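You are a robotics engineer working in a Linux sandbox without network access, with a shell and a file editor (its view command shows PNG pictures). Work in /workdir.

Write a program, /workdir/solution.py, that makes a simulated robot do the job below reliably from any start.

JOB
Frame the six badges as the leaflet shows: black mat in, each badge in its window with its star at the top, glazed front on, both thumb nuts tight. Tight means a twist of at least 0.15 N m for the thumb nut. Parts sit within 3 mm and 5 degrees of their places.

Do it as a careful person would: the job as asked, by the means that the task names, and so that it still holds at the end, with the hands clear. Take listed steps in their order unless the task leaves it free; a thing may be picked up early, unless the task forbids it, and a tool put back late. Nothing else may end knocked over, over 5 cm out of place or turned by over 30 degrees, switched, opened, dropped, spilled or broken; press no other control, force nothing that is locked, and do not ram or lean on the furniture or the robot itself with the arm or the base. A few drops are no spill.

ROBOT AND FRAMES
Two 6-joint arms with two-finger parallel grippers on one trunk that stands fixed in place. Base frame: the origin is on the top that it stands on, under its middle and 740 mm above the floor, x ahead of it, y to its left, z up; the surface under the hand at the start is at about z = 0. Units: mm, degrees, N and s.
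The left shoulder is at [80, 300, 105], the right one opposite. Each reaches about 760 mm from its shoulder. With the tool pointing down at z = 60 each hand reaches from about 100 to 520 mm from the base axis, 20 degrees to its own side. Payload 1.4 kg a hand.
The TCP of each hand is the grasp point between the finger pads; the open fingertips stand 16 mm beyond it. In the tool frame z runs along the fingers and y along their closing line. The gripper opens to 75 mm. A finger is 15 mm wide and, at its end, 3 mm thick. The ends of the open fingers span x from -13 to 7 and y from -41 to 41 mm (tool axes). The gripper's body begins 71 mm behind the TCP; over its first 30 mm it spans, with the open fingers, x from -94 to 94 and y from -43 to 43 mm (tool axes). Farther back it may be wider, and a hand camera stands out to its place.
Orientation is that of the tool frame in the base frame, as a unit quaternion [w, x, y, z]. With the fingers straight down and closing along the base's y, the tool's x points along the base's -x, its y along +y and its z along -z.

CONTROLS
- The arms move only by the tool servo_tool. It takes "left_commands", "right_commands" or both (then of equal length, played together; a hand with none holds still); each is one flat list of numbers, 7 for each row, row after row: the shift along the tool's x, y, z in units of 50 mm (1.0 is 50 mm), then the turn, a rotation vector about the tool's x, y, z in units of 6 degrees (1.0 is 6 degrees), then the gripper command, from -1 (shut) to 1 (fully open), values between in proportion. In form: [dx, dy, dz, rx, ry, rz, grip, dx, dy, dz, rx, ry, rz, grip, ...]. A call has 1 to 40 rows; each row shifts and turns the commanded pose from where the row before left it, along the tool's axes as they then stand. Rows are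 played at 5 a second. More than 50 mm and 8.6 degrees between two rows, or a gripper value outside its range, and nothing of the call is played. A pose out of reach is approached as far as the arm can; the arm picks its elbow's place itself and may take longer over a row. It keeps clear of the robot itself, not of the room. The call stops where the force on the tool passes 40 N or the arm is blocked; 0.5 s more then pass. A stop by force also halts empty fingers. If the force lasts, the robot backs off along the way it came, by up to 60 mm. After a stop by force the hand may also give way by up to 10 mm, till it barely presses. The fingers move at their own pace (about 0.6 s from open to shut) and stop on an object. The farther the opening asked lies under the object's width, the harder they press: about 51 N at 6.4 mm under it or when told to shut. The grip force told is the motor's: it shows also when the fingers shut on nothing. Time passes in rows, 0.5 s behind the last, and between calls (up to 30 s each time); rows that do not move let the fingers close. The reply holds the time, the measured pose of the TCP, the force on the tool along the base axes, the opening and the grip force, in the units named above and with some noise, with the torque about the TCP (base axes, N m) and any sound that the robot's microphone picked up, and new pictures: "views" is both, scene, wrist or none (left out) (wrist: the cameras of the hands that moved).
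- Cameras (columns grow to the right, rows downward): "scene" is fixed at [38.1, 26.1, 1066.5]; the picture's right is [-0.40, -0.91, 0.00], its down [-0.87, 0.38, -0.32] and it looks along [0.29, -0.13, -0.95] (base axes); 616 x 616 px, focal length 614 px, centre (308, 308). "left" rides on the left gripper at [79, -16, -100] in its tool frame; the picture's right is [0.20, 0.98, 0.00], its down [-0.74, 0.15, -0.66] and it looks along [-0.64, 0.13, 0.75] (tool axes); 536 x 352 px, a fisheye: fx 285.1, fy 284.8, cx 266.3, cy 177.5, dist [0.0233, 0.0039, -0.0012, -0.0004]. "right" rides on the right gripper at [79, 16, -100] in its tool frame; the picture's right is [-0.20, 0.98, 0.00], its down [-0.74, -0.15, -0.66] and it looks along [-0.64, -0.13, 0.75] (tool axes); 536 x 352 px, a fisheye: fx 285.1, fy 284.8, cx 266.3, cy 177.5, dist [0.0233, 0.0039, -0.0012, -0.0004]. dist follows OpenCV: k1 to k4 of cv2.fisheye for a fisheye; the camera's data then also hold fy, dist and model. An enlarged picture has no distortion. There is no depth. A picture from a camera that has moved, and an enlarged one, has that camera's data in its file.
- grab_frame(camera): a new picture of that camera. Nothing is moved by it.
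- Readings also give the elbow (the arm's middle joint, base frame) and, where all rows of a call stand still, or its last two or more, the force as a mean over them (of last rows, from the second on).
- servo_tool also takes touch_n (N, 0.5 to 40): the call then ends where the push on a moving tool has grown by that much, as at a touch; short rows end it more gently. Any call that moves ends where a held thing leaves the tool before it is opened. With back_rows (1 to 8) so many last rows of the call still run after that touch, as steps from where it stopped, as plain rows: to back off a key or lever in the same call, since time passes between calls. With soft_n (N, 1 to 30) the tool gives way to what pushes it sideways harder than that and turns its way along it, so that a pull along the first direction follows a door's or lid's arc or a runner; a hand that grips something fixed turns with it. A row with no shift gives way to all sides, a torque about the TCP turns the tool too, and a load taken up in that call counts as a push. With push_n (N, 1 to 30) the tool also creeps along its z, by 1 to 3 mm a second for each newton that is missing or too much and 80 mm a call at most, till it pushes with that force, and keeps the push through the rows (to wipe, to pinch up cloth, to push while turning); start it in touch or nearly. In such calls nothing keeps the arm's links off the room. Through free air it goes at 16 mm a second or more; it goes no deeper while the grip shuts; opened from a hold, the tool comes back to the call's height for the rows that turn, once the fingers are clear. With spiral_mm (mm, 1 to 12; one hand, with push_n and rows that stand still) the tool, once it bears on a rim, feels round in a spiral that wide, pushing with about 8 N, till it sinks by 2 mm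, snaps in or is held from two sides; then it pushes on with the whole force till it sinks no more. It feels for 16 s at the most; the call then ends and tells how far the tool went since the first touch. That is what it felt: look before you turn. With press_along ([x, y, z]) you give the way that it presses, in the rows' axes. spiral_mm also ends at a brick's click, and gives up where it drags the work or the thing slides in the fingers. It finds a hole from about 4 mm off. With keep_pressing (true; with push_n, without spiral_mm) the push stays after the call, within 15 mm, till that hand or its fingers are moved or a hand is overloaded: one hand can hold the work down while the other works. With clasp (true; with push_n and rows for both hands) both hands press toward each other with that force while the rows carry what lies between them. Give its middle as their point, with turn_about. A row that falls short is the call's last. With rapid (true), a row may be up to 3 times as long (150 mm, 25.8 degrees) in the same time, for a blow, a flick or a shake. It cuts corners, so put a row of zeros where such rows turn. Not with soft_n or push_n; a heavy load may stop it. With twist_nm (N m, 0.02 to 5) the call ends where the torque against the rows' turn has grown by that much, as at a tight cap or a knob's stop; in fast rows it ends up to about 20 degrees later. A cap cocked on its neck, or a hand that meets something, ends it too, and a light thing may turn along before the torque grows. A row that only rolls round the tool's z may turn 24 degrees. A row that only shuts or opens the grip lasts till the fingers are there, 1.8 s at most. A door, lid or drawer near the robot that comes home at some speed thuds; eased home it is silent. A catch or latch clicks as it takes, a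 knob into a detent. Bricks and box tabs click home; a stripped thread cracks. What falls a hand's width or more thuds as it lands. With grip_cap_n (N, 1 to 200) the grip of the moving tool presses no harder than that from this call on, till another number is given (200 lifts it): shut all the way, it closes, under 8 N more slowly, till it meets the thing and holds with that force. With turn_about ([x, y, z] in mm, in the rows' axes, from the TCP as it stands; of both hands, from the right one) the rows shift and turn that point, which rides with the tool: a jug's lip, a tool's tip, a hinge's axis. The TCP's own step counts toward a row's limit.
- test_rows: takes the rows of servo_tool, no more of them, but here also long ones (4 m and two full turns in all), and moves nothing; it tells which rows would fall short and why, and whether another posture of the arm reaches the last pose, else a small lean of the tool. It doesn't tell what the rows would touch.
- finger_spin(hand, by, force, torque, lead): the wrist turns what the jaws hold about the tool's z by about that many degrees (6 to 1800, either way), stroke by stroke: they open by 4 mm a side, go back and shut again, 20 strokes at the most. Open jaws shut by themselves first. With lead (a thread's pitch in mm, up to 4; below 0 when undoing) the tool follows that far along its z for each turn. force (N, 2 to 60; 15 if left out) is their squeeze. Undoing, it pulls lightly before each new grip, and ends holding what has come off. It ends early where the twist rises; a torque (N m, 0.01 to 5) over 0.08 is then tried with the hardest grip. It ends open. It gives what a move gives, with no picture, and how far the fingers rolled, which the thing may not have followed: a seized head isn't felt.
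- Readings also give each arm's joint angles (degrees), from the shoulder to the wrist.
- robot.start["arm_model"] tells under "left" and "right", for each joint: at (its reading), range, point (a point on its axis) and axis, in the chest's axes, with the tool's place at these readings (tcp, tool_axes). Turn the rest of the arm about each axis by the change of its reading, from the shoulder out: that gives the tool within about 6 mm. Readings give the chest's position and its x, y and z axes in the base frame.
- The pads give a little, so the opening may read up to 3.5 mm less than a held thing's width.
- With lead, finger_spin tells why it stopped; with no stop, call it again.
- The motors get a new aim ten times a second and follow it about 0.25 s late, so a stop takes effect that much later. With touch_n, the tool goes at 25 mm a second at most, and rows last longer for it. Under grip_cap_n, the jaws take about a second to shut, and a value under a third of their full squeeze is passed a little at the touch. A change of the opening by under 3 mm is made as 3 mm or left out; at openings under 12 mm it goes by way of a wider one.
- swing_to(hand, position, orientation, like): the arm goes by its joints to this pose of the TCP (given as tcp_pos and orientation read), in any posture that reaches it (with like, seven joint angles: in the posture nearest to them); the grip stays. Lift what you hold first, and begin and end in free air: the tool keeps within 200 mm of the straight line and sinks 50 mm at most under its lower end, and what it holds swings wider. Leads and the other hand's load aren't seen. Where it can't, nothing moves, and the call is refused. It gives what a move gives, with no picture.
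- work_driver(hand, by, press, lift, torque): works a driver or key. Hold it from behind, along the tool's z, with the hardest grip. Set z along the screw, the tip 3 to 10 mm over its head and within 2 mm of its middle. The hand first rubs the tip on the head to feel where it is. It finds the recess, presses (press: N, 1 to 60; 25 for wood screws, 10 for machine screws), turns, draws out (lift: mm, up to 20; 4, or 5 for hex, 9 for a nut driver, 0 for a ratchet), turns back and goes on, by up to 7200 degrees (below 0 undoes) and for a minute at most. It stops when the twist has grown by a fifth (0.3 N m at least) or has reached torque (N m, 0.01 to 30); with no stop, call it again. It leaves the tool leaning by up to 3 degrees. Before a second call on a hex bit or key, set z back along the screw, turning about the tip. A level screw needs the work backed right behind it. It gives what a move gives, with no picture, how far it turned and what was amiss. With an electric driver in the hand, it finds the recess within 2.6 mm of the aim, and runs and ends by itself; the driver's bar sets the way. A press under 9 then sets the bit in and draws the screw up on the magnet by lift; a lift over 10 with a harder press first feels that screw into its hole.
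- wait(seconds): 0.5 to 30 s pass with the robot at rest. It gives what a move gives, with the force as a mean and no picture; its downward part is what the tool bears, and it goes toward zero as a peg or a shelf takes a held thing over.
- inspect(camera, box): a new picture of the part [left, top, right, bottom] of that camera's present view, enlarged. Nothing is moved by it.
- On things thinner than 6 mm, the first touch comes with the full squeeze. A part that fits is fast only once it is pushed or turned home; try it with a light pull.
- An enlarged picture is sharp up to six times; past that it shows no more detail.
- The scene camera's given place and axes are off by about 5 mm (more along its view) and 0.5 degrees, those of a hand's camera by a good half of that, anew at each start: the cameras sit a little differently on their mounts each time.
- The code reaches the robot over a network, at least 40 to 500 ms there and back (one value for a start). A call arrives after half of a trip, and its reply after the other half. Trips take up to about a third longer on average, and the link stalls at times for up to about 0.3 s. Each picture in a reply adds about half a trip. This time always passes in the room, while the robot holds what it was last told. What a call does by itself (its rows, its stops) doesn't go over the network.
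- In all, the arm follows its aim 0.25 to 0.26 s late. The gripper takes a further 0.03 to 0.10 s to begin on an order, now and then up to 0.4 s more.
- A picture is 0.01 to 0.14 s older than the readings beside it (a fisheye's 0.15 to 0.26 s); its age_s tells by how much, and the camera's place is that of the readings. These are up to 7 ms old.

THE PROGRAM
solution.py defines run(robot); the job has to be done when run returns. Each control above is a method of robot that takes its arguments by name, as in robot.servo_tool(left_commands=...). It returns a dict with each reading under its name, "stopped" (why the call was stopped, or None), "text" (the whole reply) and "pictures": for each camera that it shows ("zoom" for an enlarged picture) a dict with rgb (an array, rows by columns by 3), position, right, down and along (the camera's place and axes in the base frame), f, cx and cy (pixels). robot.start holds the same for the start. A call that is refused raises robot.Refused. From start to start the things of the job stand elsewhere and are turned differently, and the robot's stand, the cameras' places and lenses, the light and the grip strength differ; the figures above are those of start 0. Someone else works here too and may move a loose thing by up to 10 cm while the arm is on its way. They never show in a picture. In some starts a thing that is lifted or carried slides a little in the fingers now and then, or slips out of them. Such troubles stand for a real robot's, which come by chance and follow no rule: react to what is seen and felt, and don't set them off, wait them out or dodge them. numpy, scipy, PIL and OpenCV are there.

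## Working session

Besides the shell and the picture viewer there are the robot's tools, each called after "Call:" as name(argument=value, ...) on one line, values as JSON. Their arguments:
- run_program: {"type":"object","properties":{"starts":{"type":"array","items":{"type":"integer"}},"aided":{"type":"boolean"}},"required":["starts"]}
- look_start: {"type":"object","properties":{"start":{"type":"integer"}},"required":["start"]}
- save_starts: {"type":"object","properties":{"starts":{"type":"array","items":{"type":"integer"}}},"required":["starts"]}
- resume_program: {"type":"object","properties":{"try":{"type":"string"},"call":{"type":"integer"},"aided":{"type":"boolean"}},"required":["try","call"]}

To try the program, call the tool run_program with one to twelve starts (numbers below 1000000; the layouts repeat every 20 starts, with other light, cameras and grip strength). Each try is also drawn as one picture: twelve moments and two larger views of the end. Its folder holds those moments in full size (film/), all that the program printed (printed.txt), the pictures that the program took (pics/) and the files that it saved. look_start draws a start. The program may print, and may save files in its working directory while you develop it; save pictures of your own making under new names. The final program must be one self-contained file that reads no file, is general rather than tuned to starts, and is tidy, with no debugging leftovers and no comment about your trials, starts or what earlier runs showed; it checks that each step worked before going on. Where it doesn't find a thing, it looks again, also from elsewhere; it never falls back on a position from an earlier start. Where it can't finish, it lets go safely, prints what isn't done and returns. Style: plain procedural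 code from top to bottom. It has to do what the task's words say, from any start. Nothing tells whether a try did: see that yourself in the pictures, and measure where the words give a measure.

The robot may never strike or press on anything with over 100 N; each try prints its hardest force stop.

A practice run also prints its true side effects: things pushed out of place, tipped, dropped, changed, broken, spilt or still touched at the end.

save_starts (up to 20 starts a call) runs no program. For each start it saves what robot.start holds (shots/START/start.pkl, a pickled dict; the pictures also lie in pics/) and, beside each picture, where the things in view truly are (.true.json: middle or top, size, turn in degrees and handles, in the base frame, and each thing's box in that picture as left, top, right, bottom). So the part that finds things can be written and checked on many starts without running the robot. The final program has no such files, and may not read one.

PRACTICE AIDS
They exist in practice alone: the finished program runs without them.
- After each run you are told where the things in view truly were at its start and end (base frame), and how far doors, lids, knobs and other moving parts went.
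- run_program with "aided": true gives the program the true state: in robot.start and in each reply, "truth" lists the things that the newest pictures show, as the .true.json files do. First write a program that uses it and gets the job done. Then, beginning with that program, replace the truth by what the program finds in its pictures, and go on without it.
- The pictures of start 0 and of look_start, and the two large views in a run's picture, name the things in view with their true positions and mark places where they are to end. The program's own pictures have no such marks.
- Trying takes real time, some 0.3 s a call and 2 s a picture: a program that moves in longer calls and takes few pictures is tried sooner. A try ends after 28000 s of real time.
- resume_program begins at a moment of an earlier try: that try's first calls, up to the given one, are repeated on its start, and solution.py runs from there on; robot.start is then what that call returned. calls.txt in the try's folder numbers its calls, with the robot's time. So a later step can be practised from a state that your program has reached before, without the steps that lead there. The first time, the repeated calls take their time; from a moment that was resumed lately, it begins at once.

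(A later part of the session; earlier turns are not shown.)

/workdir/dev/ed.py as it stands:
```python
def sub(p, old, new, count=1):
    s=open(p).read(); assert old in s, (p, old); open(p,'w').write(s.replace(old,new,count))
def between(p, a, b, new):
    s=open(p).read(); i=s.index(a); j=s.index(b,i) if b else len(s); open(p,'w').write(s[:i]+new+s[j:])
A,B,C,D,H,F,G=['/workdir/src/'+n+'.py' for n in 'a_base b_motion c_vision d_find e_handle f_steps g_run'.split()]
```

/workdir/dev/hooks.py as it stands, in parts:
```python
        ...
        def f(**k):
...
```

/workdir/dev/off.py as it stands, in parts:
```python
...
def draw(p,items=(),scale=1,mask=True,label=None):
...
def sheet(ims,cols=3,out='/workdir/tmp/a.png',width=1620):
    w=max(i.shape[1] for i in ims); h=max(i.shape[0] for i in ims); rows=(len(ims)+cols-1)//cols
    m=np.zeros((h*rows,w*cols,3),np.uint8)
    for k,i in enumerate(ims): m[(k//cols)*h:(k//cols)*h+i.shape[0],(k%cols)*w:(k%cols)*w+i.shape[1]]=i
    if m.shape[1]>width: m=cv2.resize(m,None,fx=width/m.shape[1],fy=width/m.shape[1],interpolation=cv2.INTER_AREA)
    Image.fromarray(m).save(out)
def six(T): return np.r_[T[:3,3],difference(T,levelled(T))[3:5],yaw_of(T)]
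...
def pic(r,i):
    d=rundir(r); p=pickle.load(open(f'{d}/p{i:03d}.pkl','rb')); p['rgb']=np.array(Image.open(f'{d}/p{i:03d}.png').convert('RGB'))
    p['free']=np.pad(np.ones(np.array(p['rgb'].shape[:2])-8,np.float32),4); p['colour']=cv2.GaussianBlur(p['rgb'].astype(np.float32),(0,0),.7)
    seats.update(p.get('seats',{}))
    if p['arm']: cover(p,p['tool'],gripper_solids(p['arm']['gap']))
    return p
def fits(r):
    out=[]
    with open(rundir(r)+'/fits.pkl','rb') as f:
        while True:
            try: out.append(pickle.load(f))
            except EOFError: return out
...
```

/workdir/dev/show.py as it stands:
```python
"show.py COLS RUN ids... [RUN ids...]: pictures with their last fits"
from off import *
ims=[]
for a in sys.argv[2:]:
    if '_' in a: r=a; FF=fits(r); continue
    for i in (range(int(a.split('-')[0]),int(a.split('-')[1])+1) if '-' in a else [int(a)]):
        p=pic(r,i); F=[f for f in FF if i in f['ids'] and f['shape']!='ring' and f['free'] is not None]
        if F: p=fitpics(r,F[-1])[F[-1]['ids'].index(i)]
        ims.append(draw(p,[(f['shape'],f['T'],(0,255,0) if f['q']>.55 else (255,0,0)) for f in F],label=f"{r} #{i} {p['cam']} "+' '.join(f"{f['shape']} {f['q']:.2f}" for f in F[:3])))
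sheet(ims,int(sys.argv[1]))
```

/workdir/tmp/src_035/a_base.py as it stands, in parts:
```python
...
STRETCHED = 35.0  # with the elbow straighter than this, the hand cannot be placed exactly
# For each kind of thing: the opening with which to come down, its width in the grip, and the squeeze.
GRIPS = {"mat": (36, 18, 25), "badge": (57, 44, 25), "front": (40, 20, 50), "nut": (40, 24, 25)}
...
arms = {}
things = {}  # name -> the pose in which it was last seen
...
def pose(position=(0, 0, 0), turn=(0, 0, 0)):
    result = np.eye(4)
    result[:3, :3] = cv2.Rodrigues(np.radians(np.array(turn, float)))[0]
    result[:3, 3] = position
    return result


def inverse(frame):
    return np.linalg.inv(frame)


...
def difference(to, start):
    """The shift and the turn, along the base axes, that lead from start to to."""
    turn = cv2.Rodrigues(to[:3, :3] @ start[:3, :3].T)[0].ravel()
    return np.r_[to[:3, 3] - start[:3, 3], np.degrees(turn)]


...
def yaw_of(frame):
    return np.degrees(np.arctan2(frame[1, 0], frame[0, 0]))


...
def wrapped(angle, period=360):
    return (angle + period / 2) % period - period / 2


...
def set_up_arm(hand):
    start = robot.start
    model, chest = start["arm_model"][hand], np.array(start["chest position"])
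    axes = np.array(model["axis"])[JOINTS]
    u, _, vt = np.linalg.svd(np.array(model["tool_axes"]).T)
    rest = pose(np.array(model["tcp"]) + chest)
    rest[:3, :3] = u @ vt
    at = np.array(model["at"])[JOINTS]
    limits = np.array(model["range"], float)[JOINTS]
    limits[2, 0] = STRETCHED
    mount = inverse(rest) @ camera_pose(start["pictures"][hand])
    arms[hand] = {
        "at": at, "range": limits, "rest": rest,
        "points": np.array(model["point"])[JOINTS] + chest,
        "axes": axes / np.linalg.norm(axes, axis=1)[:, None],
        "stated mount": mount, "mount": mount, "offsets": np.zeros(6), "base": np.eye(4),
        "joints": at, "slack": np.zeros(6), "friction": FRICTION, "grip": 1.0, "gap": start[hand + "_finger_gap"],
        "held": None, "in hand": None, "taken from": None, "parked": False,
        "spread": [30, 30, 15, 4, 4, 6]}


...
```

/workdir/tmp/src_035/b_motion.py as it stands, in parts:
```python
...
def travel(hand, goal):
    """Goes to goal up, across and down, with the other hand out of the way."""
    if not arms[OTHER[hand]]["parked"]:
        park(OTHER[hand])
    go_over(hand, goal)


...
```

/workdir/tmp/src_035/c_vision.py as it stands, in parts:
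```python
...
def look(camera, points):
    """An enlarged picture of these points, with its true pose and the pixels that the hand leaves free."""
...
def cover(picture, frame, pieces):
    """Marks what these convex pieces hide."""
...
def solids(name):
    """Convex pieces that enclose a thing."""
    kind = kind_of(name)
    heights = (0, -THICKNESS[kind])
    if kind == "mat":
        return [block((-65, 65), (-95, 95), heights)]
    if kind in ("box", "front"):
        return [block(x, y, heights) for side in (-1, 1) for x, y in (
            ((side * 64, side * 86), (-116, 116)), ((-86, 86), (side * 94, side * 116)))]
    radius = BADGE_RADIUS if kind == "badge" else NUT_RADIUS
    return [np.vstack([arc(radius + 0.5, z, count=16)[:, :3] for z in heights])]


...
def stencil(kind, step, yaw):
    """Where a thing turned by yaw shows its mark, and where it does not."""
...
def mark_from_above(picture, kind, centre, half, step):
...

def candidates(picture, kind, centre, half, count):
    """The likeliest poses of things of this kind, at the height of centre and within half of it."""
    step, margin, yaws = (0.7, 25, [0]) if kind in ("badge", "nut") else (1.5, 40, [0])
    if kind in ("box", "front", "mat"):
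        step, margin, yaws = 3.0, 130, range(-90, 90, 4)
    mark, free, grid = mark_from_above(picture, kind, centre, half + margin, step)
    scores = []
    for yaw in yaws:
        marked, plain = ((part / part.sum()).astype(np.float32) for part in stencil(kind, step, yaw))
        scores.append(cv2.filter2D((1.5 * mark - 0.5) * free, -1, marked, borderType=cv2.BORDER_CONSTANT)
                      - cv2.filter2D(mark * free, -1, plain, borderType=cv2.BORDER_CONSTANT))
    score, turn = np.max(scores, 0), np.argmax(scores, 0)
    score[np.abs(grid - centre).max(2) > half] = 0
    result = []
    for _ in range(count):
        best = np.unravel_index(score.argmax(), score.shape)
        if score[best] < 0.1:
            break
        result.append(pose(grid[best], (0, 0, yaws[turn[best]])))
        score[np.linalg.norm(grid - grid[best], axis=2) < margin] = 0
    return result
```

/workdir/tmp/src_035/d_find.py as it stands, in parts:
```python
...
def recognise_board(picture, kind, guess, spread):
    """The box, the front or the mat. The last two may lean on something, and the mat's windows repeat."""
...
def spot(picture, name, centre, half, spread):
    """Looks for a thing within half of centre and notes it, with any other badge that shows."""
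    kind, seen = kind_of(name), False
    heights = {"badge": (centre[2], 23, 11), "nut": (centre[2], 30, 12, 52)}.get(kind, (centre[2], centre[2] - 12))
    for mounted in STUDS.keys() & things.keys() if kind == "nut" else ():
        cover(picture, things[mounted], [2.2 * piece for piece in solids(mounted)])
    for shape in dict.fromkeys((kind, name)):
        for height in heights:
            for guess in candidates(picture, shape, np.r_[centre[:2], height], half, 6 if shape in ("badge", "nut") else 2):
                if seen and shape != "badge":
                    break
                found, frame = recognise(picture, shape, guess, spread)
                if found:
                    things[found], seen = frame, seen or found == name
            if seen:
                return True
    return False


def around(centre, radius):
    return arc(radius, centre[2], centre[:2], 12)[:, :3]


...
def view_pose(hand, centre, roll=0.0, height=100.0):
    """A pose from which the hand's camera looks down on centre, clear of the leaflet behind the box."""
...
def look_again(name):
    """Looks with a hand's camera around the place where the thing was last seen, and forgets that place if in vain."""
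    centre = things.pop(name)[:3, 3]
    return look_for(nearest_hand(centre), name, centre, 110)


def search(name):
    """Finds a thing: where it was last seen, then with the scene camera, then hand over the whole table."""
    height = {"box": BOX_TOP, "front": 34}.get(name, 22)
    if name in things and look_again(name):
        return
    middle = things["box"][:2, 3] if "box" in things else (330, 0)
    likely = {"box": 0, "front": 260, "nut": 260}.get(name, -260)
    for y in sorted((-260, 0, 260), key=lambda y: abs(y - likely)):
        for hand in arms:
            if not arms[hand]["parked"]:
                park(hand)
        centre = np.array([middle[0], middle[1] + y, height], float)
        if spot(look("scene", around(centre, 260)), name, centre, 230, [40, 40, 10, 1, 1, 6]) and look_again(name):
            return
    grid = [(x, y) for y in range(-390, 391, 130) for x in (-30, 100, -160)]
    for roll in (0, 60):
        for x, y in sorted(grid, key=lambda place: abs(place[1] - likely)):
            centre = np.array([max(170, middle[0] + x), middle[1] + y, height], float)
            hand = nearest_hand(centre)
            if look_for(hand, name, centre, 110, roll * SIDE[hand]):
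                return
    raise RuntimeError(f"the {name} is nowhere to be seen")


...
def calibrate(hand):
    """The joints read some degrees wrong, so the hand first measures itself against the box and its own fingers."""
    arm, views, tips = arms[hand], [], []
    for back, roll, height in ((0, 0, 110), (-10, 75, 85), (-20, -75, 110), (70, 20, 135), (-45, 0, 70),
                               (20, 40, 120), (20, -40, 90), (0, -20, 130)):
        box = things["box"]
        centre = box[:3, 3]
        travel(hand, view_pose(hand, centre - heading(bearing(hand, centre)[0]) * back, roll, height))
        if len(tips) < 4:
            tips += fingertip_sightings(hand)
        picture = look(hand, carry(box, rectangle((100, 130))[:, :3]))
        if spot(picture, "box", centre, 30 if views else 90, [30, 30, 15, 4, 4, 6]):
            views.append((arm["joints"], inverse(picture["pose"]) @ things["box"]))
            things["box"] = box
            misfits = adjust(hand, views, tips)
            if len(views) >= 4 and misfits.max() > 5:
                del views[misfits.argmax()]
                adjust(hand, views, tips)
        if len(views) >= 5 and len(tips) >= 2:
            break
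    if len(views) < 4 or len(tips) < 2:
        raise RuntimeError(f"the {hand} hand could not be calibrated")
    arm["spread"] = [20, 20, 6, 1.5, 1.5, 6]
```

```bash
cd /workdir/dev; python3 show.py 3 035_118 72 78 87; grep -E "fit \[(72|78|87)\]" ../runs/035_start118/log.txt | cut -c1-150 | head -30
```

```text
[268  554s]   fit [72] front [389.61 351.35  43.72   0.08   0.66 -89.78] d [4.8  4.5  0.42 0.08 0.66 0.22] q 0.91
[282  584s]   fit [78] front [386.36 306.62  48.02   0.12   0.42 -89.77] d [ 2.4  -0.82  3.12  0.13  0.42  0.23] q 0.48
[282  584s]   fit [78] front [386.45 305.43  49.64   0.84   1.51 -89.31] d [ 2.49 -2.01  4.74  0.85  1.51  0.71] q 0.66
[282  584s]   fit [78] front [386.35 306.61  48.03   0.14   0.42 -89.77] d [ 2.39 -0.83  3.13  0.14  0.42  0.23] q 0.48
[282  584s]   fit [78] front [362.85 317.63  75.13   3.82   0.14 -89.66] d [-21.11  10.19   8.23  -9.17   0.09   0.36] q 0.63
[282  584s]   fit [78] front [373.75 324.57  86.49  -2.38  12.46 -92.5 ] d [-10.21  17.13  19.59 -11.99   3.42  -1.58] q 0.57
[282  584s]   fit [78] front [389.65 310.89  52.15  -2.29   4.87 -92.01] d [  5.69   3.45 -14.75  -2.6   -8.16  -1.83] q 0.56
[282  584s]   fit [78] front [389.84 309.74  50.44  -1.99   4.11 -91.67] d [  5.88   2.3  -16.46   7.    -5.26  -1.9 ] q 0.55
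[282  584s]   fit [78] front [389.57 311.94  52.22  -2.84   4.89 -92.45] d [  5.61   4.5  -14.68  10.04   4.51  -3.11] q 0.53
[282  584s]   fit [78] front [402.94 317.77  75.03   3.97   0.04 -89.63] d [18.98 10.33  8.13 -5.26  9.18  0.69] q 0.56
[303  635s]   fit [87] front [385.87 306.71  48.03  -0.26   0.58 -89.97] d [ 4.97 -0.76  3.   -0.26  0.58  0.02] q 0.56
[303  635s]   fit [87] front [387.81 307.26  48.09  -0.88   1.99 -90.68] d [ 6.91 -0.2   3.05 -0.89  1.99 -0.7 ] q 0.58
[303  635s]   fit [87] front [385.92 306.72  48.03  -0.28   0.61 -89.99] d [ 5.02 -0.74  2.99 -0.28  0.61  0.01] q 0.57
[303  635s]   fit [87] front [362.35 317.75  75.21   3.66   0.14 -89.77] d [-18.54  10.28   8.18  -9.34   0.11   0.24] q 0.59
[303  635s]   fit [87] front [381.51 317.33  65.98  -2.33   7.45 -92.32] d [  0.62   9.87  -1.05 -11.83  -1.6   -1.68] q 0.63
[303  635s]   fit [87] front [388.81 310.07  51.42  -2.08   4.37 -91.89] d [  7.92   2.61 -15.61  -2.37  -8.66  -1.71] q 0.55
[303  635s]   fit [87] front [388.86 310.1   51.38  -2.14   4.39 -91.91] d [  7.97   2.64 -15.65   6.81  -5.    -2.15] q 0.54
[303  635s]   fit [87] front [388.91 311.41  51.04  -2.83   4.27 -92.51] d [  8.02   3.95 -15.99  10.07   3.89  -3.08] q 0.51
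[303  635s]   fit [87] front [385.94 308.95  45.24  -1.8   -0.94 -90.74] d [  5.05   1.49 -21.79   7.46   8.18  -0.79] q 0.49
[303  635s]   fit [87] front [401.33 317.95  75.18   3.63  -0.08 -89.68] d [20.44 10.49  8.14 -5.59  9.07  0.6 ] q 0.53
[303  635s]   fit [87] front [427.18 328.73  33.89   0.43   0.23   0.29] d [ 1.28 -2.73  0.86  0.44  0.22  2.29] q 0.86
```

View /workdir/tmp/a.png

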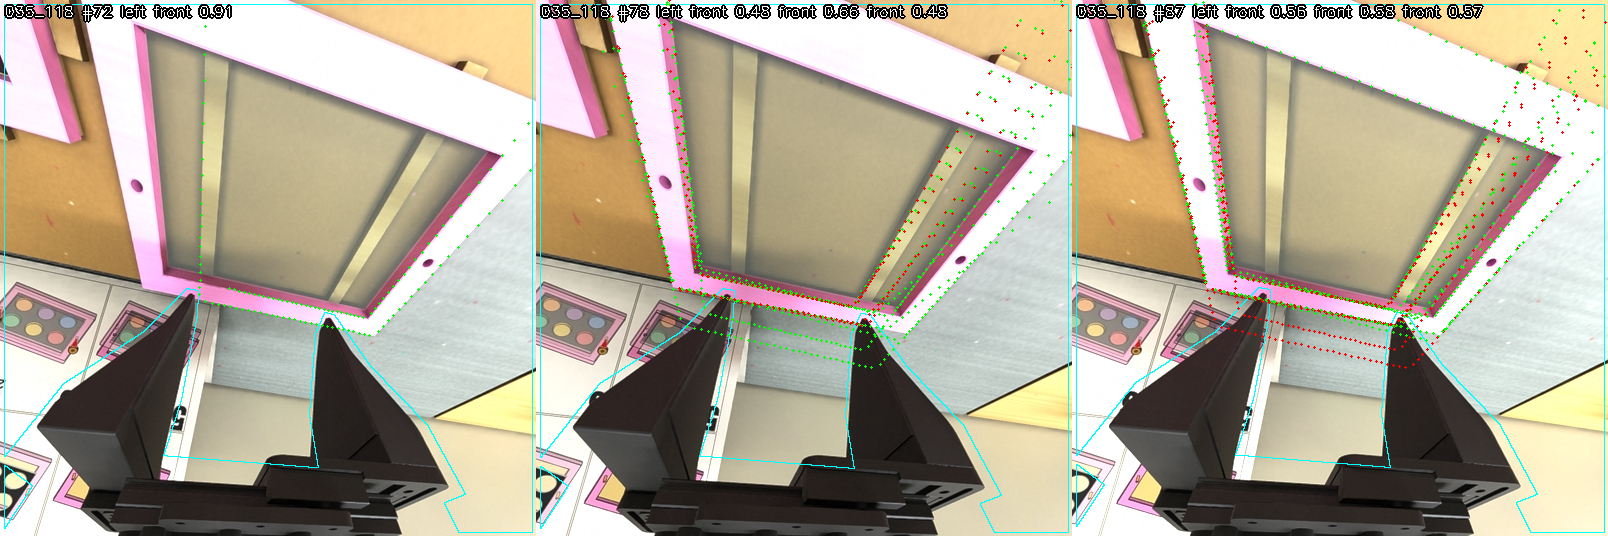

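```bash
cd /workdir/dev; cat > t51.py <<'E'
from off import *
ims=[]
for r,i,kind,c in (('035_118',72,'front',(450.8,322.85,43.3)),('035_118',72,'front',(450.8,322.85,34)),('035_103',2,'box',(338.2,146.7,47.5)),('035_103',2,'box',(338.2,146.7,27))):
    p=pic(r,i); c=np.array(c); mark,free,grid=mark_from_above(p,kind,c,240,3.)
    print([six(g) for g in candidates(p,kind,c,110,3)])
    im=np.uint8(np.dstack([mark*free,mark*free,mark*free+.3*(1-free)])*255)[::-1,::-1]; ims.append(cv2.resize(im,None,fx=2.5,fy=2.5))
sheet(ims,4)
E
python3 t51.py
```

```text
[array([384.8 , 346.85,  43.3 ,   0.  ,   0.  , -90.  ])]
[array([426.8 , 331.85,  34.  ,   0.  ,   0.  ,   2.  ])]
[array([290.2, 185.7,  47.5,   0. ,   0. ,  86. ])]
[array([338.2, 164.7,  27. ,   0. ,   0. ,  -2. ])]
```

View /workdir/tmp/a.png

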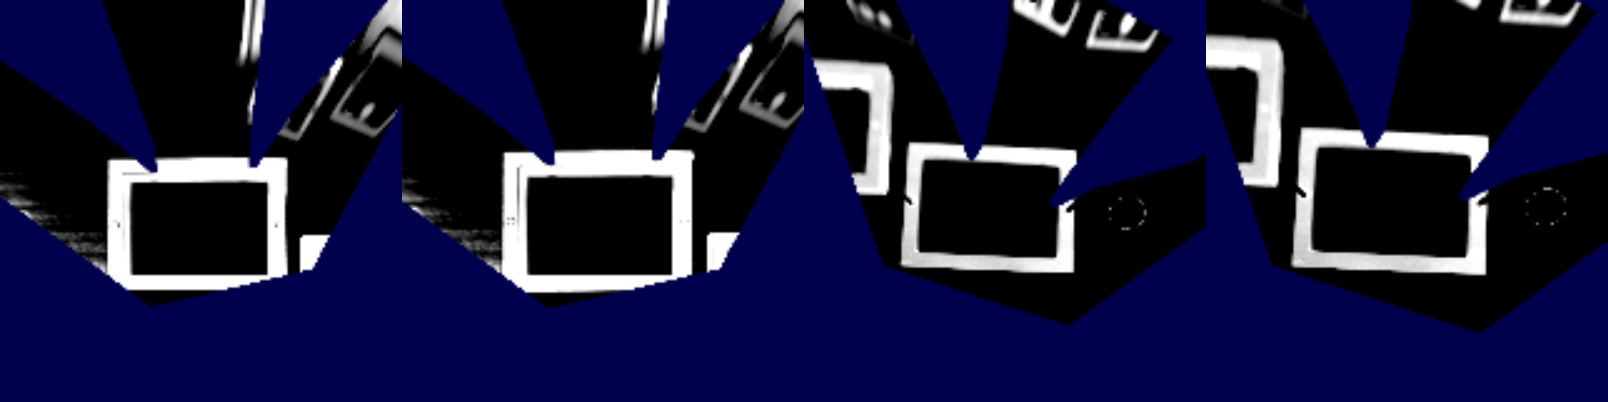

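```bash
cd /workdir/dev; python3 - <<'E'
from ed import *
between(C,'def candidates(',None,'''def candidates(picture, kind, centre, half, count):
    """The likeliest poses of things of this kind, about at the height of centre and within half of it."""
    step, margin = (0.7, 25) if kind in ("badge", "nut") else (1.5, 40)
    lifts, yaws = [0], [0]
    if kind in ("box", "front", "mat"):
        step, margin, lifts, yaws = 3.0, 130, (9, 0, -9, -18), range(-90, 90, 4)
    stencils = [[(part / part.sum()).astype(np.float32) for part in stencil(kind, step, yaw)] for yaw in yaws]
    scores, variants = [], []
    for lift in lifts:
        mark, free, grid = mark_from_above(picture, kind, centre + (0, 0, lift), half + margin, step)
        for yaw, (marked, plain) in zip(yaws, stencils):
            variants.append((centre[2] + lift, yaw))
            scores.append(cv2.filter2D((1.5 * mark - 0.5) * free, -1, marked, borderType=cv2.BORDER_CONSTANT)
                          - cv2.filter2D(mark * free, -1, plain, borderType=cv2.BORDER_CONSTANT))
    score, choice, places = np.max(scores, 0), np.argmax(scores, 0), grid[..., :2]
    score[np.abs(places - centre[:2]).max(2) > half] = 0
    result = []
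    for _ in range(count):
        best = np.unravel_index(score.argmax(), score.shape)
        if score[best] < 0.1:
            break
        height, yaw = variants[choice[best]]
        result.append(pose((*places[best], height), (0, 0, yaw)))
        score[np.linalg.norm(places - places[best], axis=2) < margin] = 0
    return result


''')
sub(D,'''    heights = {"badge": (centre[2], 23, 11), "nut": (centre[2], 30, 12, 52)}.get(kind, (centre[2], centre[2] - 12))
''','''    heights = (centre[2], *{"badge": (23, 11), "nut": (30, 12, 52)}.get(kind, ()))
''')
sub(D,'''        if spot(look("scene", around(centre, 260)), name, centre, 230, [40, 40, 10, 1, 1, 6]) and look_again(name):
            return
''','''        if spot(look("scene", around(centre, 260)), name, centre, 230, [40, 40, 10, 1, 1, 6]):
            things[name][2, 3] = height  # from so far off, the height does not show
            if look_again(name):
                return
''')
E
tail -c 200 ../src/c_vision.py | cat -A | tail -4
cat > t52.py <<'E'
"all logged board spots through the new code"
from off import *
import re
from multiprocessing import Pool
def job(a):
    d,i,name,ok,v=a
    p=pic(d,i); things.clear(); things.update(p['things'])
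    F=[f for f in FF[d] if f['ids']==[i] and f['shape']==name]
    if not F: return None
    scene=p['cam']=='scene'; c=F[0]['guess'][:3,3].copy()
    if name=='front' and 'box' not in things: return None
    t0=time.process_time(); r=spot(p,name,c+(6,-8,0),110,F[0]['spread']); t=time.process_time()-t0
    if r!=ok or r and (np.linalg.norm(things[name][:2,3]-v[:2])>6 or abs(wrapped(yaw_of(things[name])-v[5],180))>4):
        print(d[-12:],i,p['cam'],name,'was',v,'now',six(things[name]) if r else None,flush=True)
    return t
jobs=[];FF={}
for d in sorted(glob.glob('/workdir/runs/03[45]_start*')+glob.glob('/workdir/runs/02[68]_start*')):
    J=[]
    for l in open(d+'/log.txt'):
        m=re.search(r'spot (\d+) (box|front|mat) (\w+) ?\[?([^\]]*)',l)
        if m: J.append((d,int(m[1]),m[2],m[3]=='True',np.array(m[4].split(),float)))
    B=[j for j in J if j[2]=='box']; jobs+=B[:3]+B[3:30:5]+[j for j in J if j[2]!='box'][:12]
    FF[d]=[{k:f[k] for k in ('ids','shape','guess','spread')} for f in fits(d) if f['shape'] in ('box','front','mat')]
if __name__=='__main__':
    cv2.setNumThreads(1); print(len(jobs)); T=[t for t in Pool(2).map(job,jobs,8) if t]; print(len(T),np.percentile(T,[50,90,100]))
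E
time OMP_NUM_THREADS=1 python3 t52.py
```

```text
        score[np.linalg.norm(places - places[best], axis=2) < margin] = 0$
    return result$
$
$
649
/026_start45 68 scene front was [436.93 418.3   23.63  -0.07   0.61   0.27] now None
/026_start45 20 right mat was [] now [ 450.31 -108.     15.85   -0.4     0.62    0.43]
/026_start51 20 right mat was [] now [ 408.16 -200.25   18.57   -0.56    0.18   -0.26]
/028_start74 1 scene box was [368.36  14.61  17.99   2.27  -1.61   3.71] now [338.64  45.75  36.75  -0.24  -0.19  -0.17]
/028_start73 103 right front was [278.32  51.37  64.91   0.98 -14.85   2.34] now None
/028_start74 20 right mat was [] now [ 464.65 -205.92   16.32   -0.7     0.55    3.5 ]
/028_start76 22 right mat was [ 428.24 -162.1    14.86   -0.73   -0.11  -87.85] now [ 458.67 -191.75   16.6    -0.49    0.62    2.76]
/028_start76 21 scene mat was [] now [276.21 -14.06  37.36  11.33   8.77  39.65]
/028_start77 79 left front was [] now [332.13  50.43  64.6   -0.05   0.32  -1.83]
/028_start77 80 scene front was [381.56  86.27  47.83   0.19  -0.04  88.43] now [347.94  54.32  59.91  -0.19  -0.6   -1.7 ]
/034_start90 22 left mat was [336.59  29.83  22.64   2.22   1.41  -2.09] now None
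/034_start90 25 left mat was [339.57  29.87  18.4    0.25   0.65  -1.89] now None
/034_start90 26 right mat was [338.    29.97  18.7    0.65   0.72  -1.85] now None
035_start103 2 left box was [278.86 193.8   51.12  -8.68  -6.32  80.79] now [339.61 164.69  29.3    0.46   1.81  -2.54]
035_start103 6 left box was [] now [371.8  179.59  24.3   -1.3    3.05  80.84]
035_start118 75 left front was [389.87 351.73  43.46   0.24   0.91 -89.69] now [427.17 329.39  33.72   0.32   0.28   0.3 ]
035_start118 78 left front was [386.45 305.43  49.64   0.84   1.51 -89.31] now [427.47 329.42  34.     0.31   0.16   0.38]
035_start118 72 left front was [389.61 351.35  43.72   0.08   0.66 -89.78] now [427.35 329.03  33.82   0.31   0.22   0.25]
035_start118 81 left front was [386.33 305.27  49.66   0.85   1.41 -89.36] now [427.61 329.03  33.92   0.32   0.09   0.35]
632 [1.44 1.85 3.93]
real	8m17.456s
user	16m11.475s
sys	0m1.639s
```

```bash
cd /workdir/dev; cat > t53.py <<'E'
from off import *
ims=[]
for r,i,kind,c in (('034_90',22,'mat',(336,30,22)),('034_90',25,'mat',(336,30,22)),('028_73',103,'front',(278,51,85))):
    p=pic(r,i); things.update(p['things']); c=np.array(c,float); print([ (six(f['guess']),round(f['q'],2)) for f in fits(r) if f['ids']==[i]][:12:3])
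    G=candidates(p,kind,c,110,2); print([six(g) for g in G]); R=[recognise_board(p,kind,g,[20,20,6,1.5,1.5,6]) for g in G]; print([r[0] and six(r[1]) for r in R])
    ims.append(draw(p,[(kind,G[0])]))
sheet(ims,3)
E
python3 t53.py; grep -E "TRUTH.*mat" ../runs/034_start90/log.txt
```

```text
[(array([338.56,  30.09,  19.79,   0.  ,   0.  ,  -2.  ]), np.float64(0.57)), (array([338.56,  30.09,  41.79,  13.  ,   0.01,  -1.95]), np.float64(0.56)), (array([338.56,  30.09,  41.79,  -9.13,   9.25,  -2.74]), np.float64(0.56)), (array([338.56,  30.09,  41.79,  -0.01, -13.  ,  -2.05]), np.float64(0.55))]
[array([339.,  30.,  22.,   0.,   0.,  -2.])]
[None]
[(array([337.58,  31.71,  23.01,   0.  ,   0.  ,  -2.  ]), np.float64(0.56)), (array([337.58,  31.71,  45.01,  13.  ,   0.01,  -1.95]), np.float64(0.56)), (array([337.58,  31.71,  45.01,  -9.13,   9.25,  -2.74]), np.float64(0.58)), (array([337.58,  31.71,  45.01,  -0.01, -13.  ,  -2.05]), np.float64(0.64))]
[array([339.,  30.,  22.,   0.,   0.,  -2.])]
[None]
[(array([272.55,  38.74,  81.64,   0.  ,   0.  ,  -2.  ]), np.float64(0.51)), (array([278.55,  32.74,  69.64,   0.  ,   0.  ,   2.  ]), np.float64(0.99))]
[array([269.,   0.,  85.,   0.,   0.,  -2.])]
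[None]
[ 71  156s] TRUTH window mat [342.0, 10.0, 17.0] yaw -90.0 tilt 0
```

View /workdir/tmp/a.png

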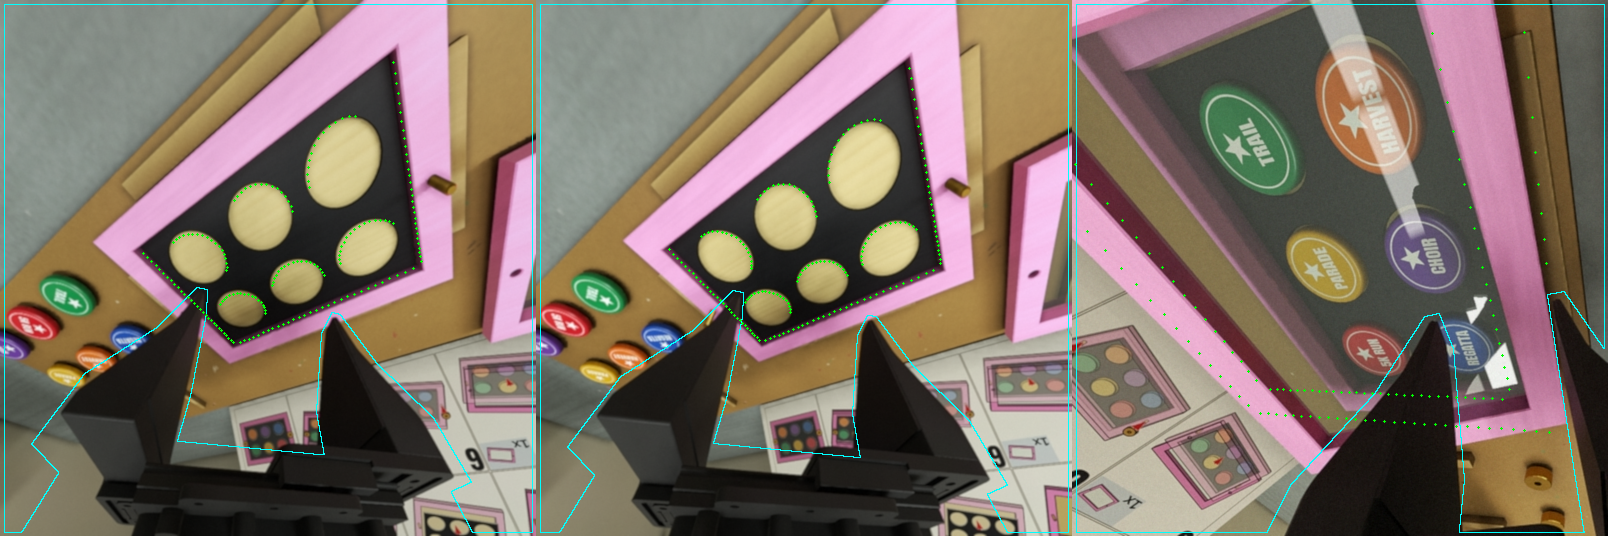

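```bash
cd /workdir/dev; python3 - <<'E'
from ed import *
sub(D,'''    for shape in dict.fromkeys((kind, name)):
''','''    if kind == "mat":
        cover(picture, things["box"], solids("box"))
    for shape in dict.fromkeys((kind, name)):
''')
sub(D,'''        if spot(picture, "box", centre, 30 if views else 90, [30, 30, 15, 4, 4, 6]):
            views.append((arm["joints"], inverse(picture["pose"]) @ things["box"]))
            things["box"] = box
            misfits''','''        found = spot(picture, "box", centre, 30 if views else 90, UNCALIBRATED)
        seen, things["box"] = things["box"], box
        if found and np.abs(difference(seen, box)[3:]).max() < 20:
            views.append((arm["joints"], inverse(picture["pose"]) @ seen))
            misfits''')
sub(D,'''        box = things["box"]
        centre = box[:3, 3]
        travel(hand, view_pose(hand, centre - heading''','''        travel(hand, view_pose(hand, centre - heading''')
sub(D,'''    arm, views, tips = arms[hand], [], []
''','''    arm, box, views, tips = arms[hand], things["box"], [], []
    centre = box[:3, 3]
''')
sub(A,'"spread": [30, 30, 15, 4, 4, 6]}','"spread": UNCALIBRATED}')
sub(D,'arm["spread"] = [20, 20, 6, 1.5, 1.5, 6]','arm["spread"] = CALIBRATED')
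sub(A,'''# For each kind of thing: the opening''','''UNCALIBRATED, CALIBRATED = (30, 30, 15, 4, 4, 6), (20, 20, 6, 1.5, 1.5, 6)  # how far off a first guess may be
# For each kind of thing: the opening''')
E
cd ..; grep -B28 -m1 "XX.*missed the blue" runs/035_start105/log.txt | cut -c1-190; echo; grep -B12 -m1 "XX.*does not show" runs/035_start114/log.txt | cut -c1-190; echo;  grep -B22 -m1 "XX.*not where" runs/035_start117/log.txt | cut -c1-190
```

```text
[210  504s]   LAG left 16 [-1.59 -0.37  0.96 -0.02  2.19 -0.79] at [64.93 19.92 94.95 63.52 86.1  24.6 ]
[211  504s]   spot 53 purple True [191.32  -3.42   8.95  -0.64   0.43  94.31]
[213  511s]   settle left [ 191.4    -3.3    30.25  135.91 -116.86  139.31] 1.0 2 -> [-0.55 -1.24  2.19 -0.66 -0.38 -0.26]
[214  511s]   fit [54] badge [191.63  -1.84   9.02  -0.55   0.27  94.38] d [ 0.3   1.58  0.07  0.08 -0.15  0.07] q 1.00
[215  514s]   sink left 28.1->19.3 err [-0.02 -1.48  1.18 -0.29 -0.14 -0.1 ] F [1.5 0.4 1.8]
[216  516s]   gap left 0 -> 42.4 20.6
[217  517s]   sink left 19.1->33.3 err [ 0.26 -0.51  2.93 -0.08 -0.22  0.11] F [ 1.2 -0.4 -2.7]
[220  528s]   settle left [ 308.78  158.69   51.28 -125.89 -128.63   45.62] 2.0 3 22 -> [ 0.16  0.39 -0.4   0.06  0.11 -0.13]
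[221  528s]   fit [55] badge [309.74 159.46  41.7   -0.16  -0.13   0.85] d [ 0.1   0.14  0.1  -0.06 -0.17  0.3 ] q 1.00
[221  528s]   fit [55] window [309.02 155.33  17.89  -0.05   0.18   0.42] d [-0.76 -4.39 -1.31 -0.01  0.03 -0.  ] q 0.98
[222  532s]   settle left [ 307.94  154.15   40.88 -126.46 -127.85   45.31] 0.7 6 22 -> [-0.45 -0.44  0.98  0.22  0.33 -0.03]
[223  533s]   sink left 39.9->33.4 err [-1.71  0.8   1.48  0.06  0.15 -0.  ] F [ 1.1 -0.1  1.2]
[224  534s]   gap left 49 -> 48.6 0.0
[225  536s]   sink left 34.1->56.1 err [ 1.18 -2.46  2.51 -0.16 -0.2   0.  ] F [ 0.6  0.7 -2.9]
[226  536s]   fit [56] badge [309.   156.05  23.04  -0.02  -0.05   0.39] d [-0.02  0.73  0.15  0.02 -0.2  -0.03] q 1.00
[226  536s]   misplacement purple -> [-0.02  0.73  0.15  0.02 -0.2  -0.03]
[226  536s] STEP purple True
[226  536s] == checkpoint purple real 804
[226  536s] > put_badge blue
[226  536s]   choose_grasp blue [308.58 216.33  22.85  -0.04   0.15   0.42] False -> left [ -0.     0.    10.3  173.87 -46.59 165.  ]
[226  536s] > pick_up left blue [ -0.     0.    10.3  173.87 -46.59 165.  ]
[227  539s]   gap left 57 -> 57.5 0.1
[228  544s]   LAG left 17 [ 0.07 -1.37 -1.7   1.8  -0.11  0.26] at [48.71 47.4  53.2  78.47 87.23 10.77]
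[229  544s]   spot 57 blue True [346.24 -38.42  24.6   -0.31   0.01 -24.75]
[231  550s]   settle left [ 346.24  -38.37   45.72  138.21 -114.93  140.25] 1.0 2 -> [ 0.38 -0.77  1.26 -0.17  0.06  0.07]
[232  550s]   fit [58] badge [346.59 -38.71  24.12  -0.3   -0.03 -24.69] d [ 0.36 -0.29 -0.48  0.01 -0.04  0.06] q 1.00
[233  552s]   sink left 44.5->34.4 err [ 0.01 -1.23  6.09 -0.55 -0.54  0.01] F [ 6.2 -6.3  1.1]
[234  556s]   gap left 0 -> 0.0 19.7
[234  556s] XX pick_up the fingers missed the blue

[462 1003s]   settle right [ 189.53   -5.49   34.74  -55.55 -170.96 -108.  ] 1.0 2 -> [ 0.45 -0.09 -0.12  0.19  0.43  0.03]
[463 1003s]   fit [131] nut [189.73  -5.77  13.5   -1.21   0.71 -93.02] d [ 0.27 -0.16 -0.07 -0.22  0.14 -0.03] q 0.76
[463 1003s]   fit [131] nut [189.78  -5.67  13.49  -2.09   1.22 -93.31] d [ 0.32 -0.06 -0.08 -1.1   0.64 -0.33] q 0.79
[463 1003s]   fit [131] nut [189.75  -5.75  13.46  -1.22   0.73 -93.03] d [ 0.29 -0.13 -0.11 -0.23  0.16 -0.03] q 0.76
[464 1005s]   sink right 34.8->20.5 err [-0.22  0.24  2.28 -0.   -0.01 -0.16] F [-0.3 -0.8  2.6]
[465 1007s]   gap right 0 -> 22.2 21.5
[466 1009s]   sink right 20.8->34.5 err [ 1.09  1.71 -0.08  0.   -0.   -0.16] F [ 0.1  0.1 -3.7]
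[468 1016s]   settle right [ 338.65  -51.69   89.32 -167.5    65.7   -21.42] 2.0 3 12 -> [ 0.85  1.66  2.34  0.49 -0.22 -0.4 ]
[469 1016s]   fit [132] front [333.49  54.08  38.52  -0.43  -0.01   2.47] d [ 0.99  0.58 -0.53  0.13 -0.14 -0.24] q 0.92
[470 1016s]   fit [133] nut [336.5  -53.    77.8   -2.12  -0.98  -5.95] d [-0.12 -0.03 -1.94 -1.08 -1.42  0.05] q 0.92
[470 1016s]   fit [133] nut [336.6  -53.05  77.83  -1.06   0.37  -6.  ] d [-0.02 -0.09 -1.91 -0.02 -0.06  0.  ] q 0.86
[470 1016s]   fit [133] stud [338.48 -50.18  47.31  -0.43  -0.01   2.47] d [ 0.46  0.58 -0.    0.   -0.   -0.  ] q 0.36
[470 1016s] XX start_nut the stud for the right nut does not show

[394  973s]   fit [104] nut [280.26 274.28  23.12   0.42   0.2    0.03] d [-1.29  0.81  8.05  0.42  0.2   0.03] q 0.96
[394  973s]   spot 104 nut True [280.26 274.28  23.12   0.42   0.2    0.03]
[396  980s]   settle left [ 280.28  274.23   44.22 -173.41   46.91  164.86] 1.0 2 -> [-0.94  0.33 -0.6  -0.08  0.17 -0.01]
[397  980s]   fit [105] nut [280.36 273.76  22.97   0.27   0.12   0.02] d [ 0.1  -0.53 -0.15 -0.15 -0.08  0.16] q 0.94
[398  983s]   sink left 44.8->30.0 err [-0.78 -0.53 -0.17  0.12 -0.02 -0.  ] F [-0.4  1.   3.2]
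[399  985s]   gap left 0 -> 22.4 25.1
[400  987s]   sink left 28.2->44.0 err [ 1.02  0.03  1.06 -0.    0.   -0.  ] F [ 1.3  0.8 -2.6]
[400  987s] > set_down left [191.91   0.    14.     0.     0.   -50.11]
[403  997s]   settle left [191.95  -0.16  31.26 -75.18 163.18 114.74] 2.0 3 12 -> [-0.9  -0.21  0.2  -0.06  0.06  0.21]
[403  997s] > lower left [191.91   0.    14.     0.     0.   -50.11]
[404  999s]   sink left 31.1->20.3 err [-0.31 -0.37  1.32 -0.   -0.01  0.16] F [-0.2  1.   0.4]
[405 1001s]   sink left 21.6->19.1 err [ 0.2  -0.58  1.4  -0.06 -0.1   0.  ] F [ 0.7 -0.6  5.5]
[406 1002s]   gap left 29 -> 29.4 0.0
[407 1004s]   sink left 20.8->42.8 err [-1.23 -0.43 -0.17 -0.07 -0.52 -0.  ] F [ 1.2 -0.9 -2.5]
[407 1004s]   choose_grasp nut [333.14 -48.76  54.25  -0.33  -0.11  -0.39] True -> right [   0.     -0.      7.     90.   -155.88  -60.  ]
[407 1004s] > pick_up right nut [   0.     -0.      7.     90.   -155.88  -60.  ]
[408 1006s]   gap right 40 -> 39.7 0.0
[410 1016s]   LAG right 15 [-1.58  0.5   0.85 -0.03  1.16 -0.31] at [68.95 21.96 88.47 64.31 86.82 -4.2 ]
[411 1016s]   fit [106] nut [193.65  -5.15  13.35  -0.73   0.25  -0.79] d [ 1.23  1.49 -1.9  -0.73  0.24 -0.79] q 0.83
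[411 1016s]   spot 106 nut True [193.65  -5.15  13.35  -0.73   0.25  -0.79]
[413 1024s]   settle right [ 193.68   -5.06   34.51   62.02  168.95 -110.16] 1.0 2 -> [ 0.51 -1.14 -0.46 -0.22  0.3   0.02]
[414 1024s]   spot 107 nut False 
[414 1024s] XX pick_up the nut is not where it was
```

```bash
cd /workdir; python3 - <<'E'
import re,glob,numpy as np,collections
R=collections.defaultdict(list)
for f in glob.glob('runs/03[45]_*/log.txt')+glob.glob('runs/026_*/log.txt'):
    L=open(f).read().split('\n'); name=None
    for k,l in enumerate(L):
        m=re.search(r'> pick_up \w+ (\w+)',l)
        if m: name=m[1]
        if re.search(r'gap \w+ 0 ->',l) and ' sink ' in L[k-1] and name:
            e=re.search(r'err \[(.*?)\] F \[(.*?)\]',L[k-1]); R[name if name in('nut','mat','front') else 'badge'].append((float(e[1].split()[2]),f[5:17],name,e[2],l.split('->')[1])); name=None
for k,v in R.items():
    v.sort(); print(k,len(v),np.percentile([a[0] for a in v],[0,5,50,95]))
    for a in v[-5:]: print('   ',a)
E
cd dev; python3 show.py 3 035_114 133 035_117 107 035_105 58
```

```text
mat 48 [-1.76  -0.443  1.115  2.822]
    (2.15, '034_start91/', 'mat', '-0.1  1.2  1.9', ' 15.2 25.8')
    (2.38, '035_start112', 'mat', '0.3 0.4 2.3', ' 15.0 25.3')
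    (3.06, '034_start90/', 'mat', '1.3 1.8 4.8', ' 15.0 25.6')
    (3.83, '035_start115', 'mat', '-0.1 -0.8  2. ', ' 15.1 22.1')
    (4.15, '034_start94/', 'mat', ' 0.4 -0.7  2.4', ' 15.4 20.9')
badge 298 [-2.11   -0.5815  0.605   2.6925]
    (4.84, '034_start88/', 'orange', '2.7 0.7 9.3', ' 42.6 20.9')
    (4.99, '026_start49/', 'blue', ' 5.8 -5.1  0.5', ' 42.6 23.3')
    (5.09, '026_start42/', 'green', ' 6.3 -5.5  2.7', ' 42.4 22.4')
    (5.86, '034_start93/', 'yellow', '4.5 7.5 1. ', ' 0.0 33.7')
    (6.09, '035_start105', 'blue', ' 6.2 -6.3  1.1', ' 0.0 19.7')
front 36 [-0.76   -0.475   0.295   1.2425]
    (1.16, '034_start90/', 'front', '-0.4 -0.3  1.7', ' 19.5 52.1')
    (1.17, '034_start86/', 'front', '0.  0.5 2.6', ' 19.5 50.3')
    (1.22, '026_start42/', 'front', '0.  1.7 2.3', ' 19.5 49.9')
    (1.31, '034_start92/', 'front', ' 0.2 -0.1  2.9', ' 19.3 52.8')
    (2.44, '034_start85/', 'front', '0.5 0.5 2. ', ' 19.5 49.6')
nut 149 [-1.12  -0.586  0.49   2.186]
    (2.41, '034_start91/', 'nut', ' 0.6 -0.7  2. ', ' 22.4 21.5')
    (2.8, '034_start92/', 'nut', '-0.2  0.3  2. ', ' 23.0 25.2')
    (2.93, '034_start95/', 'nut', ' 3.3 -7.9  0.6', ' 23.0 22.0')
    (3.22, '034_start95/', 'nut', '0.2 0.9 5.1', ' 22.8 23.2')
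    (3.22, '034_start95/', 'nut', '0.3 0.8 6. ', ' 22.8 22.1')
```

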